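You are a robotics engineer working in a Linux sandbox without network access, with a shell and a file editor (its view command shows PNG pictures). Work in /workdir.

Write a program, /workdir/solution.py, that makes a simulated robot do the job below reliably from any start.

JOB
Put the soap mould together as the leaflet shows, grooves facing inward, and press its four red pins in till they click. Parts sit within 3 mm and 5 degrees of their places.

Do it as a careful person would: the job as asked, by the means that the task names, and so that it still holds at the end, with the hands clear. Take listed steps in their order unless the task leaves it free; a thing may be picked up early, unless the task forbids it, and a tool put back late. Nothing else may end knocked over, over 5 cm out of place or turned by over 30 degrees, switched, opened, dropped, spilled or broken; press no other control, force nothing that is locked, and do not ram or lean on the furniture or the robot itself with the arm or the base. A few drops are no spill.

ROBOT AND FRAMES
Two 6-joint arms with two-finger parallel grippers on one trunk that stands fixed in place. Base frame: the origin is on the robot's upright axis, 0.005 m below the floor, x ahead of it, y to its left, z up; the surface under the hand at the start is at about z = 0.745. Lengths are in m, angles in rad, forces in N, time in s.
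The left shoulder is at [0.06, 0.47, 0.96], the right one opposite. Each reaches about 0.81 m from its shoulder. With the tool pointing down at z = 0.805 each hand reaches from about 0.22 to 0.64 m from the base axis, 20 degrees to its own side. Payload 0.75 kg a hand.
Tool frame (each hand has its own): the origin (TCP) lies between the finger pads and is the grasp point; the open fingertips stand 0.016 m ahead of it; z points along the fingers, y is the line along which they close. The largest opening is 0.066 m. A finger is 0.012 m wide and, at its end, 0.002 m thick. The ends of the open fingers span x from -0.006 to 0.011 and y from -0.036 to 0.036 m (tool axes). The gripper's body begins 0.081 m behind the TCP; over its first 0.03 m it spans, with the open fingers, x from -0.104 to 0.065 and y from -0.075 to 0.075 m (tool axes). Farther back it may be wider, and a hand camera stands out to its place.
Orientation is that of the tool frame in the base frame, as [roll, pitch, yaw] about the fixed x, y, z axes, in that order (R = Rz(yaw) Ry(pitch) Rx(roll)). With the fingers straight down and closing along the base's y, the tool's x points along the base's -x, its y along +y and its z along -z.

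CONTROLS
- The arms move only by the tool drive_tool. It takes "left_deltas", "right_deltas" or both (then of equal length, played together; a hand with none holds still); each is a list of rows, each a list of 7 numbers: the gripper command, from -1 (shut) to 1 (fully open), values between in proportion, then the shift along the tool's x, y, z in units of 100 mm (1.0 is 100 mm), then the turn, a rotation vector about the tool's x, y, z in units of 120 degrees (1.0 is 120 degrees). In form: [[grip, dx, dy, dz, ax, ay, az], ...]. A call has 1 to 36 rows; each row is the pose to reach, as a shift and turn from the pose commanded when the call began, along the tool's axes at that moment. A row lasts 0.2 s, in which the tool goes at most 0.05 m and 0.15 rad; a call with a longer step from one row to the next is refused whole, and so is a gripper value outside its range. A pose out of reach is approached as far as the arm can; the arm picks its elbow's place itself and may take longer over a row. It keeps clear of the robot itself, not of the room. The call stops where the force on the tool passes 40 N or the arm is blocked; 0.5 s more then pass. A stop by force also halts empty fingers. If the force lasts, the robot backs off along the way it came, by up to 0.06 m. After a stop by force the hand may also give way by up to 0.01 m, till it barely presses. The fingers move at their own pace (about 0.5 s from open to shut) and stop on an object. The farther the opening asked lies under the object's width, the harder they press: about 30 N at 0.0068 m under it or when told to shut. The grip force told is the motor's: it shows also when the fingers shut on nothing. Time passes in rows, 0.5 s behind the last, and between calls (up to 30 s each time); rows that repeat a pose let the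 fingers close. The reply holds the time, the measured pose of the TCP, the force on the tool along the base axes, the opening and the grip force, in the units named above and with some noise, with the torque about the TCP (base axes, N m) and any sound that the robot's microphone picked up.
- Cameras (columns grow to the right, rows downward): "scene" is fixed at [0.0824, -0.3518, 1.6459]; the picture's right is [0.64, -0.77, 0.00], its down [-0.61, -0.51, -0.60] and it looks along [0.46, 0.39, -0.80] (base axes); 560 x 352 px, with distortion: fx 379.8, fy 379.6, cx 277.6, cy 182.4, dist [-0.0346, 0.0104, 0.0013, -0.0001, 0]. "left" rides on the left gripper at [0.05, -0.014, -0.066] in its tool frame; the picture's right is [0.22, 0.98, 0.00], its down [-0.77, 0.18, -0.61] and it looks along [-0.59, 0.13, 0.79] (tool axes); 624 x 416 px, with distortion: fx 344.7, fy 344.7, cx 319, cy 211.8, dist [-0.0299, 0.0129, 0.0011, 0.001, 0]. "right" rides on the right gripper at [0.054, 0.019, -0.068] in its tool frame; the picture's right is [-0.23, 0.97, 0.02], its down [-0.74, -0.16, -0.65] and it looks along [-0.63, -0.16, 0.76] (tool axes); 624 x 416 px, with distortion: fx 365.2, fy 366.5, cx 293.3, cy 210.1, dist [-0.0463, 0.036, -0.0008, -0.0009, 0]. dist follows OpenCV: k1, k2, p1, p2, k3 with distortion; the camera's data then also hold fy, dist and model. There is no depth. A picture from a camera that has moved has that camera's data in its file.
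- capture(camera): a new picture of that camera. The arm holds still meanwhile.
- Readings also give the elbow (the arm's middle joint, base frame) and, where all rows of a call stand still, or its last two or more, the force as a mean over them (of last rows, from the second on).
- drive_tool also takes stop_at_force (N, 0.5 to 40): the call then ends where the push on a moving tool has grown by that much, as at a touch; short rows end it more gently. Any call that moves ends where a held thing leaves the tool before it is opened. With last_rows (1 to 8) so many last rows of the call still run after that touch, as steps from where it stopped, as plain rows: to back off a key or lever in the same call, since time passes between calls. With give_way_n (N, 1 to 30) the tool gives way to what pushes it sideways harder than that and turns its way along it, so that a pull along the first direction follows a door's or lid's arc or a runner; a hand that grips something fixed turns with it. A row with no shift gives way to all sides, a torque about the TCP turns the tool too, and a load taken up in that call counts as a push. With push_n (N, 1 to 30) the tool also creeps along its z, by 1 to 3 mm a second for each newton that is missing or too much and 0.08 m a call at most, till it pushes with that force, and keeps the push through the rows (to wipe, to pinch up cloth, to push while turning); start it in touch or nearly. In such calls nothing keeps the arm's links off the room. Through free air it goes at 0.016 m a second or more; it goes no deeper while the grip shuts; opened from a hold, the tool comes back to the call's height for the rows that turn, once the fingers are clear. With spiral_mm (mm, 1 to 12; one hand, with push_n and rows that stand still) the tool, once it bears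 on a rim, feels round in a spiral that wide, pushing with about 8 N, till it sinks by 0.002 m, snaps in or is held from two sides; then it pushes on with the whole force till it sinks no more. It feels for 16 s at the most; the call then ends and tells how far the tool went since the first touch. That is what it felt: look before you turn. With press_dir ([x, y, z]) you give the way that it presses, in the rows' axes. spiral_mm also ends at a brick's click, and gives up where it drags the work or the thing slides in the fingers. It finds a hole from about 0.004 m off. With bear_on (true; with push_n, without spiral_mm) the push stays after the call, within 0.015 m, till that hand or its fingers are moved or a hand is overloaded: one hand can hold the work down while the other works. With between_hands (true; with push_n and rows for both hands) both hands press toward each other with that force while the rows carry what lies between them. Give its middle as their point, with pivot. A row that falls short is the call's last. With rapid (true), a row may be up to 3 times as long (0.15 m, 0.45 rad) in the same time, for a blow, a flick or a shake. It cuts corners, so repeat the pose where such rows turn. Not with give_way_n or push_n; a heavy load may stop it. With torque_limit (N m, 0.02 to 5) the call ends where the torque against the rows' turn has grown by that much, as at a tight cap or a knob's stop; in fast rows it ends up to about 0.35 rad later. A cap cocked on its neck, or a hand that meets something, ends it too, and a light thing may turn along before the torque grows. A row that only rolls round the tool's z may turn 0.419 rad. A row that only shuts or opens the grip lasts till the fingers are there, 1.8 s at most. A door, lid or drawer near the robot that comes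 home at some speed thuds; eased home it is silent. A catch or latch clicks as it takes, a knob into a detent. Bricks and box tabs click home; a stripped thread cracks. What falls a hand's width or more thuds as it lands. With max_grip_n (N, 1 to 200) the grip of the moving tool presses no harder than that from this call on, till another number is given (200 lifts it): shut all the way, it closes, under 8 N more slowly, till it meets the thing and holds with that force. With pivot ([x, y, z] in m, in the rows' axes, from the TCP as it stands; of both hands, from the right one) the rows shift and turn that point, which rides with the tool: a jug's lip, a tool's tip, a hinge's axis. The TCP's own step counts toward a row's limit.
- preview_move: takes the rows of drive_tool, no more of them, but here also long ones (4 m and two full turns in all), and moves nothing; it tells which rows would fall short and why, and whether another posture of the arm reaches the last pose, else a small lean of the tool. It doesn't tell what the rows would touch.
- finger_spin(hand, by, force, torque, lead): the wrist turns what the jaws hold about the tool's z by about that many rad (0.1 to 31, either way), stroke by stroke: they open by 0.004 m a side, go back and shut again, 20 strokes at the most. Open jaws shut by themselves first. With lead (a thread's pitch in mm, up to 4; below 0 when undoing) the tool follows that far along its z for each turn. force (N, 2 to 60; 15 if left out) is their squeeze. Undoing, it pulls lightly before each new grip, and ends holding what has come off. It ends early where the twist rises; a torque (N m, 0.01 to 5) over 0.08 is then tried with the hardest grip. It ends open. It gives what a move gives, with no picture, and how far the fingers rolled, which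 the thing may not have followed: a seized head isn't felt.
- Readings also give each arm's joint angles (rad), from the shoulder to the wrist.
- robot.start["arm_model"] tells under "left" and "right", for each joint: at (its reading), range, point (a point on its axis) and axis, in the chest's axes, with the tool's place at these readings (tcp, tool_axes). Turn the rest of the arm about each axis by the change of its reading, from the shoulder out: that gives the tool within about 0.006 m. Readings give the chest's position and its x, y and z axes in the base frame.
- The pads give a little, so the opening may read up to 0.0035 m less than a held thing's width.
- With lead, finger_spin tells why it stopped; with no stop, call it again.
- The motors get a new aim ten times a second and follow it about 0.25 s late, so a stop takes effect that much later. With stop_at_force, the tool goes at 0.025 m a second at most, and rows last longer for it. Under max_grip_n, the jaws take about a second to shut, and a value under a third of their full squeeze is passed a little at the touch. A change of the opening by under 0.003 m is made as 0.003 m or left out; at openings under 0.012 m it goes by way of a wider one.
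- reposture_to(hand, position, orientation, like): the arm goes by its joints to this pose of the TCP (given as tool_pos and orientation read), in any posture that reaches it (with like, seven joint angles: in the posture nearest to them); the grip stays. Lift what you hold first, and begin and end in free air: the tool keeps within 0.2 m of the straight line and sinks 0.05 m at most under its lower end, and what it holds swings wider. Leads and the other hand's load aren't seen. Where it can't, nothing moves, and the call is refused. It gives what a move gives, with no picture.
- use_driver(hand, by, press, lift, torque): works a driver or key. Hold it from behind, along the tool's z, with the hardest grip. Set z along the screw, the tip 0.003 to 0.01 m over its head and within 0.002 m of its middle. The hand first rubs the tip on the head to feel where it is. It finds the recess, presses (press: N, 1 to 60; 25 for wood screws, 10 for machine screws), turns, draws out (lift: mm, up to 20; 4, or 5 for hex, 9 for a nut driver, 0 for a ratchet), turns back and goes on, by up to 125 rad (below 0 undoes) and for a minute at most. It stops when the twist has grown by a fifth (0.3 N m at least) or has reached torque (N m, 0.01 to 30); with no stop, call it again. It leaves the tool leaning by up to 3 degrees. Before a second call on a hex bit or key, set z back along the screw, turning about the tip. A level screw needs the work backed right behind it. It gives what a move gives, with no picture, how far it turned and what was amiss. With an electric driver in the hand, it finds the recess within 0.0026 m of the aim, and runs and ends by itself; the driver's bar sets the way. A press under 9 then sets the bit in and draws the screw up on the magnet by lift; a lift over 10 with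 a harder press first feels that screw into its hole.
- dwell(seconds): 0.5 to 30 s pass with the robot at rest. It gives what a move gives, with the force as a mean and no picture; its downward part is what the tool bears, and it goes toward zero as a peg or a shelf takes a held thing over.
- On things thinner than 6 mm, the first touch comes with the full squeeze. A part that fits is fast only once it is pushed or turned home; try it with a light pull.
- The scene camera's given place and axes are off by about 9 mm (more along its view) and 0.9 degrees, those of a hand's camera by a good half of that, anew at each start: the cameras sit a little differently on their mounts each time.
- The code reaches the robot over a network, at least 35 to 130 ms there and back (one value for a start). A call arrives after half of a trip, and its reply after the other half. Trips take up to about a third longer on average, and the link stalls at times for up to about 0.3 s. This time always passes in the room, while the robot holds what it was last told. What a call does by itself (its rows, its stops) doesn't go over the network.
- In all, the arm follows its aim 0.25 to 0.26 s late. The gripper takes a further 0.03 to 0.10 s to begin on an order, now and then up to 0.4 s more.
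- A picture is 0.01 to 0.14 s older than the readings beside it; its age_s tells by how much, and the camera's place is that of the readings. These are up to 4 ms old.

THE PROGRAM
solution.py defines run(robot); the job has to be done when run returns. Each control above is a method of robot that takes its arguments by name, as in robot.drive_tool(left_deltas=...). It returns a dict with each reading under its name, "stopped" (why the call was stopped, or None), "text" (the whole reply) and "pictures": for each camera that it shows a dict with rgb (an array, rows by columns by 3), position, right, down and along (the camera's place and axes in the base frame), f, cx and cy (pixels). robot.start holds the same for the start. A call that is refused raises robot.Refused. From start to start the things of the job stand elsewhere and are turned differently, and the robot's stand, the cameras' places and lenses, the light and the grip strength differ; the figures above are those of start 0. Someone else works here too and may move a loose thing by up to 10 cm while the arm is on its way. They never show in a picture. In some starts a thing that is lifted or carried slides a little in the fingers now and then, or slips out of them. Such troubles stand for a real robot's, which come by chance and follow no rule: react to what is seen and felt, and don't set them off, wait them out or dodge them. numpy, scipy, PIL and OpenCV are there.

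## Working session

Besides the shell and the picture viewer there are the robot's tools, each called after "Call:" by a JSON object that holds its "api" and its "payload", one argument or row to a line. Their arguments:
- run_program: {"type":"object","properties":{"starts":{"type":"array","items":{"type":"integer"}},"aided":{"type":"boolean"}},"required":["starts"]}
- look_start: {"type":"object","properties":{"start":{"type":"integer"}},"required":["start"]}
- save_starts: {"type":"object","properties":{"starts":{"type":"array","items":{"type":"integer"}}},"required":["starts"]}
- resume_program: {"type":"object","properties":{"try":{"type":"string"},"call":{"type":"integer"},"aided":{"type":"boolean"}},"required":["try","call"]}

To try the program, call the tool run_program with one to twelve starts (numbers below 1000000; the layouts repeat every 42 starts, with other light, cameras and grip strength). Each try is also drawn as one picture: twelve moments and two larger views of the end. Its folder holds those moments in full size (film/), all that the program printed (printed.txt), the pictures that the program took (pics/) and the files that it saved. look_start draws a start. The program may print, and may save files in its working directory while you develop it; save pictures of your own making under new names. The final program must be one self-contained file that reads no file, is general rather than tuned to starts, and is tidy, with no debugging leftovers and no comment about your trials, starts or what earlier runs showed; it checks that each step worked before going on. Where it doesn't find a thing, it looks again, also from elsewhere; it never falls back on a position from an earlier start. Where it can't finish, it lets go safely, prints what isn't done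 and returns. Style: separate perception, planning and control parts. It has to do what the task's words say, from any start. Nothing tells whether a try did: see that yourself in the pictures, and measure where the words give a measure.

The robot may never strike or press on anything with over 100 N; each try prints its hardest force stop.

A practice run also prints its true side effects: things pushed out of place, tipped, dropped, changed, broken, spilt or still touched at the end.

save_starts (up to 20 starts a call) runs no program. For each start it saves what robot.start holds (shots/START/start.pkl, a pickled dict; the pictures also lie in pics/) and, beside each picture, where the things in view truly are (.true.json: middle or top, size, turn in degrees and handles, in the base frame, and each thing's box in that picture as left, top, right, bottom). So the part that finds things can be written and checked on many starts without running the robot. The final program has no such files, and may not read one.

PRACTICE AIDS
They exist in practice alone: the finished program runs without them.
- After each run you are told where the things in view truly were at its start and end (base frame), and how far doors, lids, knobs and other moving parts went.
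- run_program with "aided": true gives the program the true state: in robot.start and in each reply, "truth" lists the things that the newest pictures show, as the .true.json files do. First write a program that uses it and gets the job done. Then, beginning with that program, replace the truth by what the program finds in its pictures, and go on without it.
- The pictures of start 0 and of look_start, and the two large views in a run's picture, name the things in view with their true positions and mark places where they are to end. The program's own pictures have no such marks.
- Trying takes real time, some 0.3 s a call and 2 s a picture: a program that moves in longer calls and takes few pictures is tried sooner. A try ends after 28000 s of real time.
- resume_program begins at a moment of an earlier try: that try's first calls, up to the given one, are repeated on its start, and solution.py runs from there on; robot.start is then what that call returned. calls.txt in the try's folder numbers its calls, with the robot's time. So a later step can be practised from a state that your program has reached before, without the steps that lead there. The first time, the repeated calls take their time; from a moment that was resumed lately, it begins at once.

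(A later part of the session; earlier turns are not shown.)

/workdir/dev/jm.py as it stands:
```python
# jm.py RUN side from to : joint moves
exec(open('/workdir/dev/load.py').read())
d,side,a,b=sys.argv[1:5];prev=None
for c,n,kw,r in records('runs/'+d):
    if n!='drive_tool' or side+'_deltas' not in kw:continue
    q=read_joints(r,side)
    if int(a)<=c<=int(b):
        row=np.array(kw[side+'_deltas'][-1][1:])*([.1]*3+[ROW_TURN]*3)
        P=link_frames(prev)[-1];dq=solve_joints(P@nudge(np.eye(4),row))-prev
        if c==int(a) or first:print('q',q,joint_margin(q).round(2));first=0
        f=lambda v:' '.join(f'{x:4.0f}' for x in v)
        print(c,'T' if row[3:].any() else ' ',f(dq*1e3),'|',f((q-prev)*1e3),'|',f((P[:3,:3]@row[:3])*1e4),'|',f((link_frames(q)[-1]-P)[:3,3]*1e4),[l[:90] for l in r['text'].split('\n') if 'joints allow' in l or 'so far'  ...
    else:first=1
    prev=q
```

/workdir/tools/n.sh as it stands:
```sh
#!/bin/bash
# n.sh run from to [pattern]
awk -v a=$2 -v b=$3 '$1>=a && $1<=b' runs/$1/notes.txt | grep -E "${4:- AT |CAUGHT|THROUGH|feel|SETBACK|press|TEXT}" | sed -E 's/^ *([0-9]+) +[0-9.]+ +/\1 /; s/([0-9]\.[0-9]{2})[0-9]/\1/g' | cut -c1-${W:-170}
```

```bash
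cd /workdir && W=130 tools/n.sh 026_start13 755 1030 " AT |CAUGHT|THROUGH|SETBACK|TEXT|PLACED|ROUTE"
```

```text
755 AT 39.23 [-2.1 1.9 -0.1 -2.0 3.6 0.7] push 2.89 
762 AT 39.23 [1.8 -2.4 -6.4 1.9 -1.3 -3.3] push -3.79 
762 THROUGH long divider 0 (37.9, 'short wall') attempt 3
778 PLACED long divider 0 True [-0.9 0.6 2.0 -0.9 0.9 0.5 -0.6 0.6 1.2]
778 ROUTE 1.2 long divider pick R x42 z17 t15u at [458.6 -263.8]
786 ROUTE 0.3 long divider fit R 1
791 AT 39.23 [4.1 2.1 40.4 4.2 -0.8 40.8] push -0.36 
794 AT 39.23 [0.1 0.7 12.6 0.3 2.2 13.2] push -0.33 
801 AT 39.23 [0.3 0.2 3.7 0.4 0.5 3.6] push -1.60 
805 AT 39.23 [-0.0 -0.0 2.7 0.1 0.1 1.5] push -0.69 
809 AT 39.23 [-0.5 0.6 -0.6 -0.4 1.0 -0.7] push -0.14 
813 AT 39.23 [-1.3 0.8 -0.7 -1.2 1.4 -0.9] push -2.32 
816 AT 39.23 [0.7 -0.5 -9.5 0.8 0.4 -11.3] push -4.32 
816 THROUGH long divider 1 (37.9, 'short wall') attempt 0
828 PLACED long divider 1 True [-0.8 -0.4 2.0 -0.8 -0.1 0.6 -0.6 0.2 1.3]
828 ROUTE 0.9 short divider pick R x42 z17 t15u at [487.2 -410.4]
836 ROUTE 0.1 short divider fit R 3
841 AT 39.23 [-2.9 -1.4 30.2 -2.6 -1.4 38.7] push 0.14 
844 AT 39.23 [0.6 -0.6 12.8 0.7 -0.5 14.2] push 0.90 
849 AT 39.23 [-0.3 -0.4 -0.0 -0.2 0.5 3.0] push -0.22 
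856 AT 39.23 [0.7 0.4 2.3 0.8 0.5 3.5] push -0.31 
859 AT 39.23 [0.5 -0.3 2.1 0.6 -0.0 3.4] push -0.56 
863 AT 39.23 [0.6 -0.1 -3.9 0.8 0.6 -2.2] push 0.07 
863 THROUGH short divider 3 (37.9, 'long wall') attempt 0
869 AT 18.21 [0.1 -0.3 3.5 0.3 0.1 3.8] push -0.34 
873 AT 18.21 [0.3 -0.5 -4.4 0.4 -0.1 -4.6] push -0.05 
873 THROUGH short divider 3 (17.59999999999998, 'long divider') attempt 0
883 PLACED short divider 3 True [0.5 -0.3 1.0 0.5 0.0 1.2 0.5 0.1 1.1]
883 ROUTE 3.2 short divider pick R x42 z24 t27u at [481.8 -381.0]
891 ROUTE 0.6 short divider fit R 2
896 AT 39.23 [4.5 -2.9 39.5 4.7 -1.7 37.9] push 0.13 
899 AT 39.23 [0.2 -0.3 14.2 0.4 -0.4 13.2] push -0.55 
904 AT 39.23 [0.4 0.9 3.6 0.5 1.1 7.8] push -0.04 
911 AT 39.23 [0.9 1.2 3.9 0.9 0.8 7.5] push 0.19 
918 AT 39.23 [-0.6 -0.6 4.0 -0.5 -0.6 7.0] push -0.77 
924 AT 39.23 [-0.4 -0.1 0.9 -0.3 -0.4 0.8] push -1.32 BLIND
924 SETBACK the short divider cannot be made out in the right hand
930 PLACED pin 3 True [0.1 0.0 0.6 -0.0 -0.2 0.6]
930 PLACED pin 2 True [0.5 -1.0 0.2 0.2 -0.7 0.2]
930 PLACED pin 1 True [0.5 0.0 -0.1 0.8 0.1 -0.1]
930 PLACED pin 0 True [0.2 -0.1 -0.2 -0.1 -0.4 -0.2]
930 PLACED short divider 3 True [0.1 -0.2 0.9 0.1 -0.3 0.7 0.1 -0.2 0.8]
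930 PLACED long divider 1 True [-0.4 0.3 0.7 -0.5 -0.0 -0.5 -0.2 0.1 0.1]
930 PLACED long divider 0 True [-0.8 -0.5 1.3 -0.8 0.0 0.3 -0.6 -0.1 0.8]
930 PLACED short wall 1 True [0.1 0.3 0.3 0.1 0.3 0.2 0.1 -0.1 0.2]
930 PLACED short wall 0 True [-0.3 -1.1 0.0 -0.3 -1.5 -0.2 -0.3 0.0 -0.1]
930 PLACED long wall 1 True [0.1 -0.7 -0.1 0.1 -0.2 0.6 0.0 -0.3 0.3]
930 PLACED long wall 0 True [-0.0 0.2 0.4 -0.0 -0.5 -0.3 0.1 -0.3 0.1]
930 ROUTE 6.8 short divider hand over R x-42 z24 t-27u
943 ROUTE 0.2 short divider fit L 1
948 AT 39.23 [-1.2 -5.8 44.6 -0.8 -6.8 43.6] push -0.40 
951 AT 39.23 [-3.6 -0.5 10.5 -3.1 0.7 11.5] push 0.66 
957 AT 39.23 [-0.1 -0.6 3.3 0.4 0.2 6.1] push -2.32 
964 AT 39.23 [0.3 0.2 2.3 0.8 -0.5 4.8] push -0.18 
970 AT 39.23 [-1.0 0.4 0.7 -0.6 0.8 2.5] push -1.44 
977 AT 39.23 [-0.3 -0.0 0.2 0.1 -0.2 4.1] push 0.01 
982 AT 39.23 [0.5 0.1 -8.0 0.9 -0.1 -3.6] push -0.31 
982 THROUGH short divider 1 (37.9, 'long wall') attempt 0
987 AT 18.21 [0.3 0.2 3.3 0.4 0.2 4.1] push 0.14 
991 AT 18.21 [0.9 0.5 1.0 0.8 0.5 1.2] push 5.76 
1001 AT 18.21 [0.6 0.3 1.6 0.9 0.3 1.1] push 3.13 
1005 AT 18.21 [-1.4 0.8 -1.4 -1.1 0.9 -1.7] push -1.90 
1005 THROUGH short divider 1 (17.59999999999998, 'long divider') attempt 0
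1018 PLACED short divider 1 True [0.4 0.7 0.7 0.4 1.2 0.4 0.4 0.5 0.6]
1018 ROUTE 3.3 short divider pick R x42 z24 t27u at [475.9 -351.7]
1027 ROUTE 0.6 short divider fit R 2
```

View /workdir/runs/026_start13/film.png

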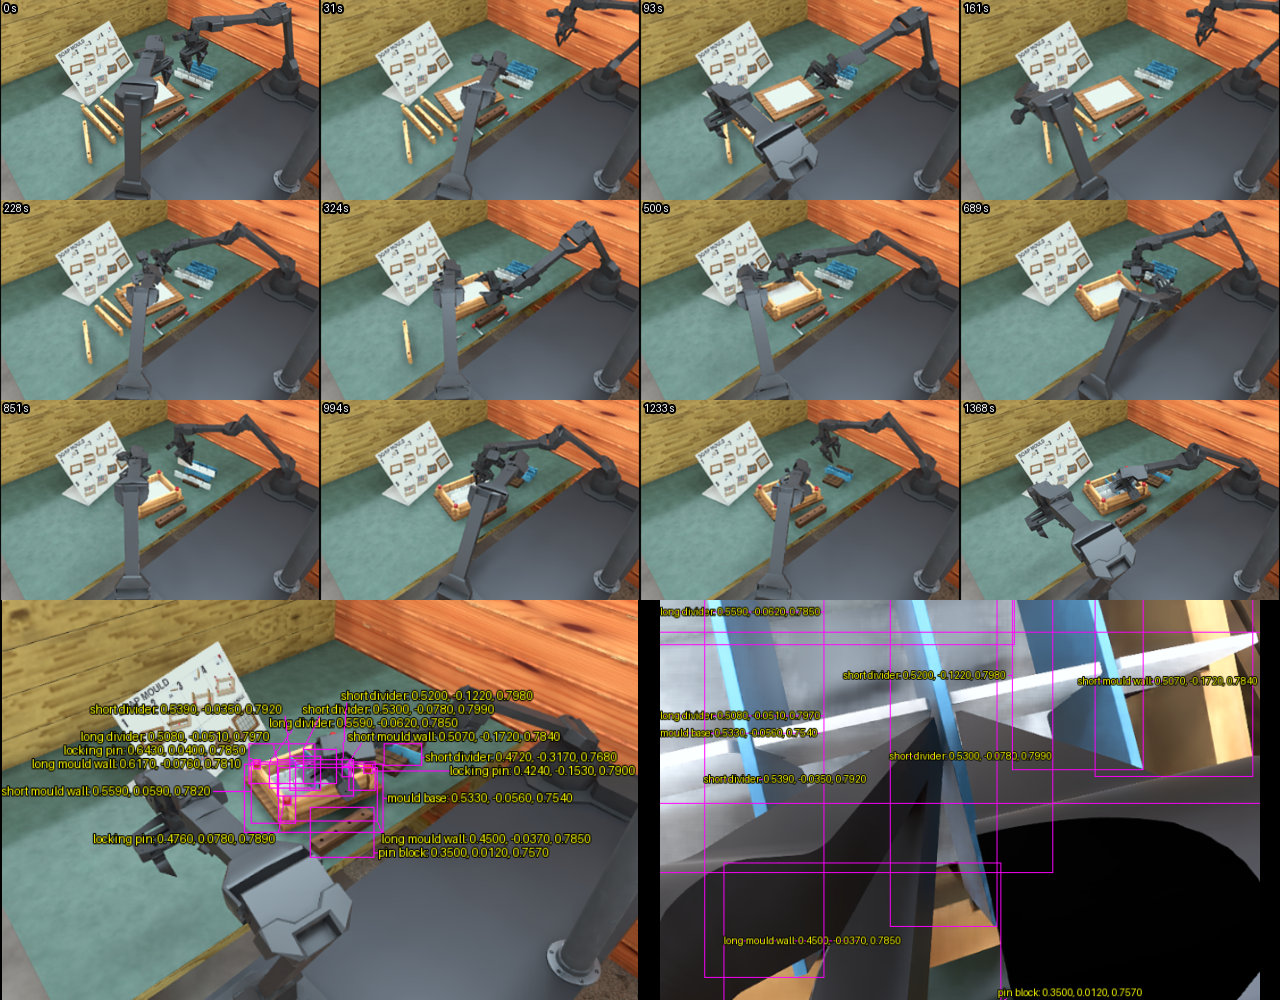

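```bash
cd /workdir && W=130 tools/n.sh 026_start13 1027 1166 " AT |CAUGHT|THROUGH|SETBACK|TEXT|ROUTE|load"; W=130 tools/n.sh 026_start13 1140 1166 "guide|mould";  W=130 tools/n.sh 026_start13 895 925 "load|watcher"; python dev/jm.py 026_start13 right 1060 1061 | head -1
```

```text
1027 ROUTE 0.6 short divider fit R 2
1032 load 0.66 0.66 [-4.7 0.0 -2.4 6.2 5.1 -2.7] 1.90
1032 AT 39.23 [-7.0 -0.1 40.7 -7.1 -1.9 38.2] push 0.32 
1035 load 0.63 0.63 [0.3 -0.1 -0.5 -0.1 0.9 3.9] 1.90
1035 AT 39.23 [2.3 -3.2 11.5 2.2 -3.4 11.6] push 0.26 
1040 load 0.52 0.52 [2.2 0.1 -2.1 1.7 -28.9 7.9] 1.90
1040 AT 39.23 [-0.3 1.3 3.0 -0.3 2.6 7.9] push -1.31 
1046 load 0.49 0.49 [3.0 0.4 -5.2 12.2 -24.9 8.6] 1.90
1046 AT 39.23 [-1.0 0.2 3.6 -1.1 -0.0 7.1] push -0.30 
1053 load 0.41 0.41 [1.8 0.2 -2.7 14.1 -1.1 5.2] 1.90
1053 AT 39.23 [0.2 0.2 3.4 0.2 0.1 7.2] push -0.12 
1060 load 0.40 0.40 [2.2 0.4 -4.1 25.2 -24.9 4.6] 1.90
1060 AT 39.23 [-0.4 1.5 3.6 -0.3 -0.4 6.9] push -3.23 
1064 load 0.39 0.39 [5.0 0.1 -9.3 8.6 -3.0 8.1] 1.90
1064 AT 39.23 [-1.0 1.2 3.5 -1.0 -1.3 6.8] push -3.73 
1074 load 0.38 0.38 [0.8 -0.1 -3.3 4.6 1.7 3.9] 1.90
1074 AT 39.23 [-2.0 2.5 3.7 -1.9 -2.3 6.6] push -6.16 
1074 CAUGHT short divider 2 (37.9, 'long wall')
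1078 load 0.36 0.36 [1.2 -0.1 -0.5 14.0 -14.9 1.7] 2.20
1078 AT 39.23 [-1.2 1.2 3.8 -1.2 0.8 7.3] push -0.51 
1084 load 0.37 0.37 [-0.2 -0.1 -1.1 11.9 -21.2 3.7] 2.20
1084 AT 39.23 [-1.6 2.1 4.0 -1.6 0.8 7.5] push -2.27 
1091 load 0.38 0.38 [3.2 0.2 -5.5 18.9 -28.1 3.3] 2.20
1091 AT 39.23 [-1.2 1.9 3.6 -1.2 0.3 6.8] push -4.48 
1098 load 0.41 0.41 [3.0 0.2 -7.2 22.4 -16.9 -0.5] 2.50
1098 AT 39.23 [-2.5 2.5 3.5 -2.6 0.0 6.6] push -6.95 
1105 load 0.38 0.38 [0.5 0.0 -2.9 13.5 -27.7 1.3] 3.10
1105 AT 39.23 [-3.1 1.8 3.6 -3.1 1.3 7.0] push 8.38 
1108 load 0.38 0.38 [0.2 -0.1 -0.8 9.6 -2.3 1.9] 3.10
1108 AT 39.23 [-3.2 2.8 3.7 -3.2 1.7 7.0] push 8.18 
1108 CAUGHT short divider 2 (37.9, 'long wall')
1112 load 0.38 0.38 [0.1 -0.1 -0.9 9.0 -12.2 2.8] 3.40
1112 AT 39.23 [-3.4 4.0 3.7 -3.4 2.6 7.1] push 0.25 
1118 load 0.35 0.35 [0.2 0.0 -1.0 13.0 -31.1 3.7] 3.70
1118 AT 39.23 [-3.4 3.5 3.7 -3.4 4.3 6.9] push 5.72 
1125 load 0.37 0.37 [-0.0 0.1 -0.4 26.6 -21.8 1.3] 4.00
1125 AT 39.23 [-3.3 6.7 4.1 -3.4 2.9 6.6] push 6.44 
1132 load 0.37 0.37 [-0.5 0.3 -0.8 18.8 -26.1 5.0] 4.00
1132 AT 39.23 [-3.4 5.1 3.7 -3.4 2.6 6.4] push 5.72 
1133 TEXT None ['right hand out of reach, approached as far as the arm can: row 1 (row 1: joint 2 at its end (1 is at the shoulder
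1139 load 0.38 0.38 [-0.6 -0.0 -0.7 12.0 1.8 1.4] 4.00
1139 AT 39.23 [-3.6 6.8 3.9 -3.6 1.9 6.2] push 5.39 
1142 load 0.38 0.38 [-0.4 -0.1 -0.7 12.6 0.7 -0.2] 4.00
1142 AT 39.23 [-3.7 8.3 4.2 -3.6 1.4 6.2] push 7.62 
1142 CAUGHT short divider 2 (37.9, 'long wall')
1143 SETBACK the right arm cannot reach that far
1150 SETBACK the mould is not to be found
1151 TEXT stopped in row 6 (right hand): the force on the tool passed its limit at 40 N (the readings are from after the stop); th
1157 SETBACK the mould is not to be found
1164 SETBACK the mould is not to be found
1166 TEXT stopped in row 2 (right hand): the force on the tool passed its limit at 40 N (the readings are from after the stop); th
1140 guide -3.00 [-3.5 7.1 4.0 -3.5 1.8 6.1] 7.62
1142 mould 0.47 [0.1 -0.0 0.3] [0.1 0.1 0.1 0.2] [-0.2 -0.2 -0.2 -0.0] [0.0 0.0 0.0 0.0] [0.0 0.0 -0.0 0.0]
1143 guide 5.00 [-4.0 7.7 4.1 -3.9 0.7 6.1] 4.38
1148 mould 0.15 [556.6 -8.3 739.9] -101.23
1150 mould 0.15 [556.8 -5.6 740.0] -101.14
1150 SETBACK the mould is not to be found
1155 mould 0.17 [554.3 -11.1 740.0] -102.58
1157 mould 0.18 [554.5 -11.5 740.0] -102.51
1157 SETBACK the mould is not to be found
1162 mould 0.10 [546.0 -22.0 740.0] -101.29
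1164 mould 0.09 [545.7 -21.5 740.0] -101.31
1164 SETBACK the mould is not to be found
896 load 0.64 0.64 [-0.1 -0.1 -0.5 5.0 -1.2 -4.4] 1.90
899 load 0.58 0.58 [-0.1 0.1 -0.8 3.0 1.5 2.9] 1.90
904 load 0.50 0.50 [2.0 0.4 -3.1 9.2 -25.9 4.1] 1.90
911 load 0.48 0.48 [1.2 0.4 -2.2 6.2 -22.4 -1.0] 1.90
918 load 0.41 0.41 [2.2 0.2 -3.9 -6.5 -11.4 -2.6] 1.90
924 load 0.29 0.29 [1.4 0.3 -4.4 -2.5 -5.2 -1.3] 1.90
q [ 0.97  1.01  0.8  -0.53  1.16 -1.8 ] 0.19
```

```bash
cd /workdir && cat dev/show.py; python dev/show.py runs/026_start13 1035 1040 1046; cat src/d_vision.py
```

```text
"""show.py run call... [raw] : draws kept views"""
from load import *
d=sys.argv[1];ims=[]
zoom=int(os.environ.get('Z',1))
for c in sys.argv[2:]:
    if not c.isdigit():continue
    f=glob.glob(f'{d}/k_{int(c):04d}_*')[0];views,part,parts=undump(f)[:3]
    for v in views:
        im=draw(v,[] if 'raw' in sys.argv else parts if 'all' in sys.argv else [part],parts,zoom)
        if zoom>1:
            u,w=(v.project(part.middle)[0]*zoom).astype(int);u=np.clip(u-312,0,im.shape[1]-624);w=np.clip(w-208,0,im.shape[0]-416);im=im[w:w+416,u:u+624]
        ims.append(im)
mont(ims,'/workdir/tmp/a.png',2,1.0)
# ==================================================================================================
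# Perception: fitting the models' edges to pictures
# ==================================================================================================

# Log colour to brightness, red against green, and yellow against blue.
OPPONENT = np.array([[1 / 3, 1 / 3, 1 / 3], [1.2, -1.2, 0], [0.5, 0.5, -1]], np.float32)
# Passes of a fit: how many pixels to search across each edge, and the shrinking match widths.
FINE = ((5, (2, 1.5, 1)), (3, (1, 0.8, 0.8)))
WIDE = ((12, (6, 5, 4, 3, 2)),) + FINE
CAMERA_SLACK = (0.6 * MM, 0.002)  # how far a calibrated camera may be from where it is reckoned

# How materials look: where each of the three tones, taken against the mat, fades in and out.
LOOKS = {"mat": ((-1.0, -0.6, 0.4, 0.7), (-0.7, -0.5, -0.16, -0.08), (-0.25, -0.15, 0.15, 0.3)),
         "wall": ((-0.4, 0.5, 8, 9), (-0.1, 0.0, 0.65, 0.85), (0.12, 0.25, 8, 9)),
         "white": ((-0.2, 0.7, 8, 9), (-0.2, -0.1, 0.12, 0.22), (-0.2, -0.1, 0.12, 0.22)),
         "blue": ((-0.8, 0.5, 8, 9), (-9, -8, -0.15, -0.05), (-9, -8, -0.17, -0.08)),
         "block": ((-9, -8, 0.6, 0.9), (0.0, 0.1, 0.65, 0.85), (-0.1, 0.05, 0.6, 0.8)),
         "red": ((-1.6, -1.0, 8, 9), (0.55, 0.85, 8, 9), (-9, -8, 1.5, 2.0))}


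def tone(rgb):
    return np.log(np.asarray(rgb, np.float32) + 12) @ OPPONENT.T


TONES = tone(list(COLOURS.values()))


def is_white(tones):
    return length(tones[..., 1:] - TONES[MATERIAL["white"], 1:]) < 0.01


def spread(position, angle):
    """Covariance of a twist that is equally unsure in all directions."""
    return np.diag([position ** 2] * 3 + [angle ** 2] * 3)


def flat_spread(position, yaw, height=0.05 * MM, tilt=1e-4):
    """Covariance of the twist of a thing that stands on a level surface."""
    return np.diag(np.square([position, position, height, tilt, tilt, yaw]))


def camera_pose(picture):
    axes = np.array([picture["right"], picture["down"], picture["along"]]).T
    return frame(Rotation.from_matrix(axes).as_matrix(), picture["position"])


class View:
    """A picture with its camera's pose and a mask of where the robot hides the table."""

    def __init__(self, picture, arms, arm=None):
        self.rgb = np.ascontiguousarray(picture["rgb"], np.uint8)
        self.focal = np.array([picture["f"], picture.get("fy", picture["f"])])
        self.centre = np.array([picture["cx"], picture["cy"]])
        self.distortion = np.array(picture.get("dist", np.zeros(5)))
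        self.arm, self.reckoned = arm, camera_pose(picture)
        self.postures = {each: (each.joints, each.opening) for each in arms}
        self.reckon()

    @property
    def joints(self):
        return self.postures[self.arm][0]

    def reckon(self):
        """Works out the camera's pose and the mask from the arms' present calibration."""
        self.pose = self.reckoned = self.arm.camera(self.joints) if self.arm else self.reckoned
        self.hidden = np.zeros(self.rgb.shape[:2], np.uint8)
        for arm, posture in self.postures.items():
            self.hide(arm, *posture)
        self.hidden = cv2.dilate(self.hidden, np.ones((7, 7), np.uint8))
        self.hidden[:2] = self.hidden[-2:] = self.hidden[:, :2] = self.hidden[:, -2:] = 1

    def hide(self, arm, joints, opening):
        tool, heights = arm.tool(joints), np.linspace(FINGER[0, 0], FINGER[-1, 0], 16)
        for finger in finger_points(opening, heights):
            pixels, depth = self.project(apply(tool, finger).reshape(4, -1, 3))
            for k in range(len(heights) - 1):
                corners = pixels[:, k:k + 2][depth[:, k:k + 2] > 0.004]
                if len(corners) > 2:
                    hull = cv2.convexHull(np.round(corners).astype(np.int32))
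                    cv2.fillConvexPoly(self.hidden, hull, 1)
                    cv2.polylines(self.hidden, [hull], True, 1, 7 if arm is self.arm else 1)
        if arm is not self.arm:
            centres, radii = arm.balls(joints, opening)
            body = apply(inverse(tool), centres)[:, 2] < -0.065
            for pixel, depth, radius in zip(*self.project(centres[body]), radii[body]):
                if depth > radius:
                    size = 1.1 * radius * self.focal[0] / depth
                    cv2.circle(self.hidden, (int(pixel[0]), int(pixel[1])), int(size), 1, -1)

    def pixels(self, local):
        """Where points given in the camera's frame fall in the picture."""
        depth = np.maximum(local[..., 2], 1e-3)
        x, y = local[..., 0] / depth, local[..., 1] / depth
        k1, k2, p1, p2, k3 = self.distortion
        r = np.minimum(x * x + y * y, 1.8)
        gain, near = 1 + r * (k1 + r * (k2 + r * k3)), r < 1.8
        bent = np.stack([x * gain + near * (2 * p1 * x * y + p2 * (r + 2 * x * x)),
                         y * gain + near * (p1 * (r + 2 * y * y) + 2 * p2 * x * y)], -1)
        return bent * self.focal + self.centre

    def project(self, points):
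        local = (points - self.pose[:3, 3]) @ self.pose[:3, :3]
        return self.pixels(local), local[..., 2]

    def shows(self, pixels):
        rows, columns = self.hidden.shape
        u = np.clip(pixels[..., 0] + 0.5, 0, columns - 1).astype(int)
        v = np.clip(pixels[..., 1] + 0.5, 0, rows - 1).astype(int)
        return self.hidden[v, u] == 0

    def colours(self, pixels):
        return cv2.remap(self.rgb, pixels.astype(np.float32), None, cv2.INTER_LINEAR,
                         borderMode=cv2.BORDER_REPLICATE).astype(np.float32)

    def likeness(self, material):
        """How much each pixel looks like a material, from 0 to 1."""
        tones = tone(cv2.GaussianBlur(self.rgb, (3, 3), 0.6))
        green = tones[::4, ::4][(tones[::4, ::4, 1] < -0.1) & (self.hidden[::4, ::4] == 0)]
        tones -= (np.median(green, 0) if len(green) > 200 else TONES[MATERIAL["mat"]]) * [1, 0, 0.6]
        fades = [np.interp(tones[..., k], bounds, (0, 1, 1, 0)) for k, bounds in enumerate(LOOKS[material])]
        return np.prod(fades, 0, np.float32)


def cast_rays(eye, rays, parts):
    """How far each ray goes till it meets a part, and the tone expected there."""
    reach, tones = np.full(len(rays), np.inf), np.tile(TONES[MATERIAL["mat"]], (len(rays), 1))
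    for part in parts:
        shape, axes = part.shape, part.pose[:3, :3]
        origin, local = (eye - part.pose[:3, 3]) @ axes / part.scale, rays @ axes / part.scale + 1e-12
        near = np.nonzero(box_entry(origin, local, shape.low, shape.high)[0] < reach)[0]
        if not len(near):
            continue
        entry, by_axis = box_entry(origin, local[near, None], shape.boxes[:, 0], shape.boxes[:, 1])
        first = np.nonzero(entry.min(1) < reach[near])[0]
        box, hit = entry[first].argmin(1), near[first]
        reach[hit], axis = entry[first, box], by_axis[first, box].argmax(1)
        level = origin[axis] + local[hit, axis] * reach[hit]
        recessed = (level > shape.low[axis] + 1e-4) & (level < shape.high[axis] - 1e-4)
        tones[hit] = TONES[shape.materials[box]]
        tones[hit, 0] -= (np.abs(axes[2, axis]) < 0.5) * (0.5 + 0.35 * recessed)
    return reach, tones


class Trace:
    """A part's visible edge samples in one view, with the picture's edges found across them."""

    def __init__(self, view, part, scene, radius):
        self.view, self.part, self.radius = view, part, radius
        eye = view.pose[:3, 3]
        blockers = [p for p in scene if p is not part] + ([] if part.kind == "pin" else [part])
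        rows = part.shape.outline(apply(inverse(part.pose), eye) / part.scale)
        points = apply(part.pose, rows[:, :3] * part.scale)
        pixels, depth = view.project(points)
        tangents, rays = rows[:, 3:6] @ part.pose[:3, :3].T, unit(points - eye)
        across = np.cross(tangents, rays)
        keep = np.nonzero(view.shows(pixels) & (depth > 0.02) & (length(across) > 0.25))[0]
        if len(keep):
            keep = keep[cast_rays(eye, rays[keep], blockers)[0] > length(points[keep] - eye) - 0.6 * MM]
        self.count = len(keep)
        if not self.count:
            return
        rows, points, rays, across = rows[keep], points[keep], rays[keep], across[keep]
        aside = unit(across) * 1.5 / view.focal[0]
        left, right = np.split(cast_rays(eye, np.r_[rays + aside, rays - aside], blockers)[1], 2)
        paint = rows[:, 7].astype(int)
        left[paint != UNPAINTED] = TONES[paint[paint != UNPAINTED]]
        self.local, self.origin = rows[:, :3], pixels[keep]
        self.weight = rows[:, 6] * length(across) * (length(left - right) > 0.05)
        self.weight[is_white(left) & is_white(right)] *= 0.5
        along = unit(view.project(points + 1e-4 * tangents[keep])[0] - self.origin)
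        coarseness = np.maximum(part.shape.softness * view.focal[0] / depth[keep, None], 1)
        self.normal = along[:, ::-1] * [1, -1] / coarseness
        self.find_edges(along * coarseness, left[:, None], right[:, None])

    def find_edges(self, along, left, right):
        """Rates colour steps across each sample by how well they agree with the expected step."""
        steps = span(self.radius + 2, 0.5)
        line = self.origin[:, None] + along[:, None, ::-1] * [1, -1] * steps[:, None]
        profile = sum(self.view.colours(line + k * along[:, None]) for k in (-0.8, 0, 0.8)) / 3
        after, before = (profile[:, 4:] + profile[:, 3:-1]) / 2, (profile[:, :-4] + profile[:, 1:-3]) / 2
        change = (2 * (after - before) / (after + before + 24)) @ OPPONENT.T
        size = length(change) + 1e-6
        expected, least = left - right, 0.0
        if self.part.kind == "pin":  # it is glossy, and may show against anything
            expected, least = (left - tone(before)) * [0.25, 1, 1], 0.25
        agreement = np.clip(((change * unit(expected)).sum(2) / size - 0.1) / 0.6, least, 1)
        response = agreement * size ** 2 / (size ** 2 + 0.01) * self.view.shows(line[:, 2:-2])
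        self.response = response[:, 1:-1]
        slope = length(after - before)
        a, b, c = slope[:, :-2], slope[:, 1:-1], slope[:, 2:]
        peak = (b > a) & (b >= c)
        place = np.where(peak, steps[3:-3] + 0.25 * (a - c) / np.minimum(a - 2 * b + c, -1e-6), 999)
        best = np.argsort(-self.response * peak, axis=1)[:, :4]
        self.strength = np.take_along_axis(self.response * peak, best, 1)
        self.place = np.take_along_axis(place, best, 1)

    def match(self, width):
        """Pairs each sample with an edge; gives the misses in pixels and how much each counts."""
        view = self.view
        self.points = apply(self.part.pose, self.local * self.part.scale)
        pixels, depth = view.project(self.points)
        misses = ((pixels - self.origin) * self.normal).sum(1)[:, None] - self.place
        belief = self.strength * np.exp(-0.5 * np.minimum((misses / width) ** 2, 60))
        best = np.arange(self.count), belief.argmax(1)
        slant = (self.points - view.pose[:3, 3]) @ view.pose[:3, :2] / depth[:, None]
        pull = np.c_[self.normal, -(self.normal * slant).sum(1)] * (view.focal[0] / depth)[:, None]
        self.pull = pull @ view.pose[:3, :3].T
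        return misses[best], self.weight * belief[best] ** 2 / (belief.sum(1) + 0.05)

    def slopes(self, pivot):
        """How the last misses change when the part moves by a twist about the pivot."""
        return np.c_[self.pull, np.cross(self.points - pivot, self.pull)]


def trace_all(views, parts, scene, radius):
    traces = (Trace(view, part, scene, radius) for view in views for part in parts)
    return [trace for trace in traces if trace.count]


@dataclass
class Fit:
    """How well the pictures bear out a fit."""
    traces: list
    information: np.ndarray  # from the pictures alone, on the twists of the groups, then the views

    def evidence(self, *parts, width=1.0):
        """The weight of the edge samples that were found, and of all that should show."""
        traces = [t for t in self.traces if not parts or t.part in parts]
        return sum(t.match(width)[1].sum() for t in traces), sum(t.weight.sum() for t in traces)

    def quality(self, *parts):
        found, expected = self.evidence(*parts)
        return found / (expected + 15)


def fit(views, scene, groups=(), fixed=(), passes=FINE, slack=CAMERA_SLACK):
    """Adjusts the views' poses and those of some groups of parts until the edges agree.

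    A group is a list of parts that move as one, with the covariance of its first part's twist.
    The fixed parts only serve to place the cameras; the scene's parts may hide others.
    """
    slot = {part: k for k, (parts, _) in enumerate(groups) for part in parts}
    movers = [parts[0] for parts, _ in groups] + list(views)
    homes = [parts[0].pose for parts, _ in groups] + [view.reckoned for view in views]
    priors = np.linalg.inv([covariance for _, covariance in groups] + [spread(*slack)] * len(views))
    blocks = np.arange(6 * len(movers)).reshape(-1, 6)
    for radius, widths in passes:
        traces = trace_all(views, [*slot, *fixed], scene, radius)
        for width in widths:
            normal, push = np.zeros((blocks.size, blocks.size)), np.zeros(blocks.size)
            for trace in traces:
                miss, weight = trace.match(width)
                slopes, block = -trace.slopes(trace.view.pose[:3, 3]), blocks[movers.index(trace.view)]
                if trace.part in slot:
                    k = slot[trace.part]
                    slopes, block = np.c_[slopes, trace.slopes(movers[k].pose[:3, 3])], np.r_[block, blocks[k]]
                weighted = slopes.T * weight / width ** 2
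                normal[np.ix_(block, block)] += weighted @ slopes
                push[block] -= weighted @ miss
            information = normal.copy()
            strays = offset(np.array([mover.pose for mover in movers]), np.array(homes))
            for block, prior, stray in zip(blocks, priors, strays):
                normal[np.ix_(block, block)] += prior
                push[block] -= prior @ stray
            twists = np.linalg.solve(normal, push).reshape(-1, 6)
            for (parts, _), twist in zip(groups, twists):
                move_together(parts, nudge(parts[0].pose, twist))
            for view, twist in zip(views, twists[len(groups):]):
                view.pose = nudge(view.pose, twist)
    return Fit(traces, information)


def move_together(parts, pose):
    """Gives the first part this pose, and carries the others along."""
    motion = pose @ inverse(parts[0].pose)
    for part in parts[1:]:
        part.pose = motion @ part.pose
    parts[0].pose = pose


def best_twist(views, parts, scene, twists, pivot, radius, blur=2):
    """Of many small twists of some parts about a pivot, the one that lays most edges on edges."""
    traces = trace_all(views, parts, scene, radius)
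    if not traces:
        return np.zeros(6)
    for trace in traces:
        trace.match(1.0)
    slopes = np.concatenate([trace.slopes(pivot) for trace in traces])
    response = np.concatenate([trace.response * trace.weight[:, None] for trace in traces])
    stride = 1 + len(slopes) * len(twists) // 4_000_000
    slopes, response = slopes[::stride], response[::stride].astype(np.float32)
    response = cv2.GaussianBlur(cv2.dilate(response, np.ones((1, 2 * blur + 1))), (4 * blur + 1, 1), blur)
    response[:, [0, -1]] = 0
    column = np.clip(2 * (twists @ slopes.T + radius) + 0.5, 0, response.shape[1] - 1).astype(np.int16)
    modesty = 1 - 0.08 * length(twists / (np.abs(twists).max(0) + 1e-3))
    return twists[(response[np.arange(len(slopes)), column].sum(1) * modesty).argmax()]
```

View /workdir/tmp/a.png

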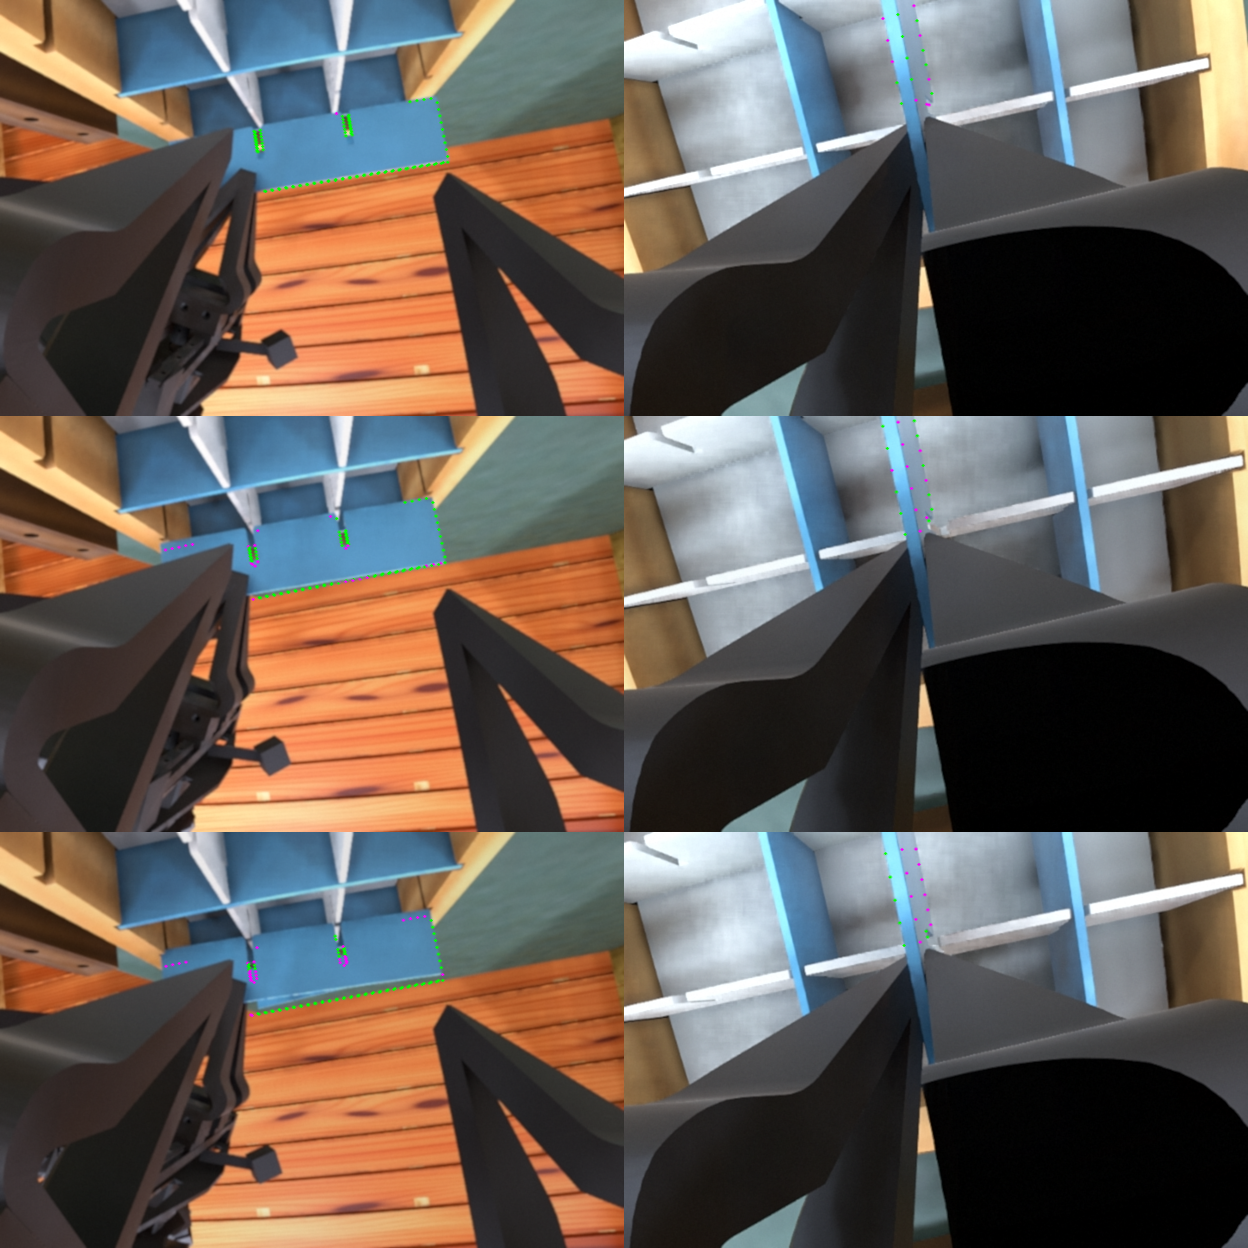

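```bash
cd /workdir && cat src/g_planning.py; cat dev/refit.py
```

```text
# ==================================================================================================
# Planning: ways through free air, and places to look from
# ==================================================================================================

ELBOW_ROOM = 0.025  # kept from everything in free air
JOINT_PACE = np.array([1.6, 1.6, 1.3, 1.0, 1.0, 1.0])  # relative time that a radian takes


def travel(start, goal):
    return length((goal - start) * JOINT_PACE)


def gap_between(first, second):
    """The gap between two sets of balls, or between each pair of many."""
    (a, a_radii), (b, b_radii) = first, second
    squares = (a * a).sum(-1)[..., :, None] + (b * b).sum(-1)[..., None, :] - 2 * a @ b.swapaxes(-1, -2)
    return (np.sqrt(np.abs(squares)) - a_radii[:, None] - b_radii).min((-1, -2))


def rooms(bench, arm, joints):
    """In each of these postures, the room to the things, over the table and to the other arm."""
    balls = arm.balls(joints, loaded=True)
    aloft = (balls[0][..., 2] - balls[1]).min(-1) - bench.table - WALL_HEIGHT * MM  # over things unknown
    apart = gap_between(balls, bench.other(arm).balls(loaded=True))
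    return np.stack([bench.clearance(*balls), aloft, apart], -1)


def joint_path(corners, step):
    legs = [np.linspace(a, b, int(travel(a, b) / step) + 2)[1:] for a, b in zip(corners, corners[1:])]
    return np.vstack([corners[0], *legs])


def plan_transit(bench, arm, goal):
    """Postures by way of which the arm gets to the goal without touching anything, or None."""
    start, lift = arm.joints, np.array([0, -1, 0, 0, 0, 0])
    ends, vias = rooms(bench, arm, np.array([start, goal])), [[]]
    for amount in (0.08, 0.16, 0.3, 0.5):
        first, last = start + amount * lift, goal + amount * lift
        vias += [[first], [last], [(first + last) / 2], [first, last]]
        for waist in (start[0], goal[0], 0):
            vias.append([first, np.r_[waist, REST[1:3], (start + goal)[3:] / 2], last])
    scatter = np.random.default_rng(0).normal(size=(40, 6)) * [0.3, 0.3, 0.3, 0.6, 0.4, 0.6]
    vias += [[start + 0.1 * lift, (start + goal) / 2 + 0.3 * lift + s, goal + 0.1 * lift] for s in scatter]
    tools = arm.tool(np.array([start, goal]))
    exits = arm.solve(np.array([tools @ shift(z=-0.07), shift(-0.05, 0, 0.05) @ tools, shift(z=0.07) @ tools]))
    vias += [[first, last] for first in (start, *exits[:, 0]) for last in (*exits[:, 1], goal)]
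    vias += [[first, REST + 1.5 * s, last] for first, last in exits[:2] for s in scatter]
    ways = [np.array([start, *(np.clip(q, JOINT_LOW, JOINT_HIGH) for q in via), goal]) for via in vias]
    for way in sorted(ways, key=lambda way: travel(way[:-1], way[1:]).sum()):
        path = joint_path(way, 0.06)
        needed = (ends[:, None] + 0.06 * travel(way[[0, -1], None], path)[..., None]).min(0)
        if (rooms(bench, arm, path) > np.minimum(needed, ELBOW_ROOM) - 0.003).all():
            return way
    return None


def plan_retreat(bench, arm):
    """The pose to which an open hand draws back from the other hand's load."""
    angle, distance = grid(np.arange(-45, 46, 15) * DEG, (0.05, 0.07, 0.09, 0.11)).T
    goals, halfway = (arm.tool() @ shift(far * np.sin(angle), 0, -far * np.cos(angle))
                      for far in (distance, distance / 3))
    other, postures = bench.other(arm), arm.solve(goals)
    free = np.minimum(rooms(bench, arm, postures).min(1), ELBOW_ROOM)
    free += np.minimum(gap_between(arm.balls(arm.solve(halfway)), other.balls()), 0.01)
    merit = free + np.minimum(joint_margin(postures), 0.05) - 0.01 * np.abs(angle) - 0.05 * distance
    return goals[merit.argmax()]


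def viewpoints(arm, target, distances, slants):
    """Postures from which the camera has the target in the part of its picture that is free."""
    bearings = [(distance, slant, azimuth) for distance in distances for slant in np.multiply(slants, DEG)
                for azimuth in np.linspace(0, 2 * np.pi, int(24 * np.sin(slant)) + 1, endpoint=False)]
    distance, slant, azimuth = np.array(bearings).T[..., None]
    cameras = (shift(*target) @ turn("z", azimuth) @ turn("y", slant + np.pi) @ shift(z=-distance)
               @ turn("z", np.arange(0, 360, 20) * DEG) @ turn("x", -0.25))
    joints = arm.solve(cameras.reshape(-1, 4, 4) @ inverse(arm.eye))
    return joints[joint_margin(joints) > 0.1]


def first_free(bench, arm, postures, others=()):
    """The first of these postures that has room, also when the other arm takes some other postures."""
    other, blocked = bench.other(arm), []
    for batch in np.array_split(postures, len(postures) // 40 + 1):
        x, y, _ = arm.tool(batch)[:, :3, 3].T
        free = (rooms(bench, arm, batch).min(1) > 1.2 * ELBOW_ROOM) & (x < 0.72) & (np.abs(y) < 0.6)
        for joints in others:
            free &= gap_between(arm.balls(batch), other.balls(joints, loaded=True)) > ELBOW_ROOM
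        for posture in batch[free]:
            if all(travel(posture, each) > 0.8 for each in blocked):
                if not other.load or plan_transit(bench, arm, posture) is not None:
                    return posture
                blocked.append(posture)
    raise Setback(f"the {arm.side} hand finds no place to look from")


def plan_look(bench, arm, target, distance, earlier=()):
    """A handy posture to look down on a target, from another direction than the earlier views."""
    postures = viewpoints(arm, target, (distance, 1.3 * distance), (0, 12, 24, 36, 48))
    sight = arm.camera(postures)[:, :3, 3] - target
    cost = 0.3 * travel(arm.joints, postures) - 3 * unit(sight)[:, 2] + 2 * length(sight) / distance
    for view in earlier:
        cost += 4 * np.maximum(0.55 - length(unit(sight) - unit(view.pose[:3, 3] - target)), 0)
    return first_free(bench, arm, postures[np.argsort(cost + 2 * bench.whim(len(cost)))])


def levers(points, pivot):
    """How each point moves (3 x 6) with a twist about the pivot."""
    return np.array([np.c_[np.eye(3), np.cross(point - pivot, np.eye(3))] for point in points])


def plan_watch(bench, arm, others, part=None):
    """A posture from which to measure best where a part is; by default, the other hand's load.

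    The other arm will take the given postures; the first of them is the one that matters most.
    """
    holder, lens = bench.other(arm), View(arm.picture, [arm], arm)
    part = part or Part(holder.load.kind, holder.tool(others[0]) @ holder.hold, holder.load.scale)
    scene = [other for other in bench.resting if other is not part]
    rows = part.shape.outline(np.array([1.0, 0, 1]))
    rows = rows[np.linspace(0, len(rows) - 1, 36).astype(int)]
    points, tangents = apply(part.pose, rows[:, :3] * part.scale), rows[:, 3:6] @ part.pose[:3, :3].T
    postures = viewpoints(arm, part.middle, (0.15, 0.19, 0.24, 0.3, 0.38), (15, 30, 42, 54, 64, 73))
    cameras = arm.camera(postures)
    local, rays = apply(inverse(cameras), points), cameras[:, None, :3, 3] - points
    pixels, directions, distances = lens.pixels(local), unit(rays), length(rays)
    shows = np.all([lens.shows(pixels + step) for step in grid((-12, 12), (-12, 12))], 0)
    for centre, radius in zip(*holder.balls(others[0])):
        along = np.clip((directions * (centre - points)).sum(-1), 0, distances)
        shows &= length(points + along[..., None] * directions - centre) > 1.15 * radius
    for k, point in enumerate(points):
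        shows[:, k] &= cast_rays(point, directions[:, k], scene)[0] > distances[:, k]
    normals = np.cross(tangents, directions) * (shows / (0.002 * distances))[..., None]
    slopes = np.einsum("nka,kai->nki", normals, levers(points, part.pose[:3, 3]))
    prior = hold_spread(holder.tool(others[0]), part)
    covariance = np.linalg.inv(slopes.swapaxes(1, 2) @ slopes + np.linalg.inv(prior))
    marks = levers(apply(part.pose, part.marks[:-1]), part.pose[:3, 3]) * [[1], [1], [0.6]]
    variance = np.einsum("mai,nij,maj->nm", marks, covariance, marks, optimize=True)
    sight = directions.mean(1)
    grazing = np.maximum(0.5 - np.abs(sight @ part.pose[:3, 1]), 0) * (part.kind != "pin")
    grazing += 3 * np.maximum(0.62 - sight[:, 2], 0) * (part.kind == "long divider")  # white on white
    cost = np.sqrt(variance.max(1)) / MM + 0.025 * travel(arm.joints, postures) + grazing - 0.4 * shows.mean(1)
    posture = first_free(bench, arm, postures[np.argsort(cost + 2 * bench.whim(len(cost)))], others)
    k = np.argmin(length(postures - posture)); note(" watcher", np.sqrt(variance[k].max()) / MM, shows[k].mean(), rays[k].mean(0) @ part.pose[:3, :3] / MM)  #DBG
    return posture


def plan_calibration(bench, arm, count):
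    """Postures that show the base and together tell most about the arm's errors, in a handy order."""
    middle = bench.base.middle
    postures = viewpoints(arm, middle, (0.2, 0.27, 0.36), (0, 15, 30, 45))
    centres, radii = arm.balls(postures)
    safe = (centres[..., 2] - radii).min(1) > bench.table + 0.11
    safe &= (apply(inverse(bench.base.pose), centres)[..., 1] + radii).max(1) < 0.1
    postures = postures[safe & (np.abs(postures[:, 3]) < 1.6)]
    postures = postures[rooms(bench, arm, postures).min(1) > 0.05]
    errors, cameras = arm.errors, arm.camera(postures)
    changed = [motion @ cameras for motion in (*shift(*0.03 * np.eye(3)), turn("z", 0.03))]
    changed.append(frame(cameras[:, :3, :3], middle + 1.03 * (cameras[:, :3, 3] - middle)))
    for change in np.diag(ERROR_SPREAD):
        arm.set_errors(errors + change)
        changed.append(arm.camera(postures))
    arm.set_errors(errors)
    slopes = [offset(poses, cameras) / np.repeat(CAMERA_SLACK, 3) for poses in changed]
    gains = np.einsum("ink,jnk,n->nij", slopes, slopes, 0.25 / length(cameras[:, :3, 3] - middle))
    known, chosen = np.eye(len(slopes)), []
    for _ in range(count):
        worth = np.linalg.slogdet(known + gains)[1]
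        worth[chosen] = -np.inf
        chosen.append(worth.argmax())
        known += gains[chosen[-1]]
    chosen.sort(key=lambda k: postures[k, 5])
    trip = [postures[chosen.pop(0)]]
    while chosen:
        trip.append(postures[chosen.pop(travel(trip[-1], postures[chosen]).argmin())])
    return trip
"""refit.py start:call ... : refits the load and draws it"""
from load import *
quiet();ims=[]
for a in sys.argv[2:]:
    s,c=a.split(':');views,part,parts=undump(glob.glob(f'runs/{sys.argv[1]}_start{s}/k_{int(c):04d}_*')[0])[:3]
    arm=[v.arm for v in views if v.arm.load is part][0];tool=arm.tool()
    q=try_pose(views,[part],parts,hold_spread(tool,part),pad_twists(tool,part,span(0.007,0.001),span(0.007,0.001),span(0.09,0.01)))
    print(a,q,[np.round(Fit(trace_all([v],[part],parts,3),None).evidence(),1) for v in views])
    ims+=[draw(v,[part],parts) for v in views[-2:]]
mont(ims,'/workdir/tmp/a.png',2,1.0)
```

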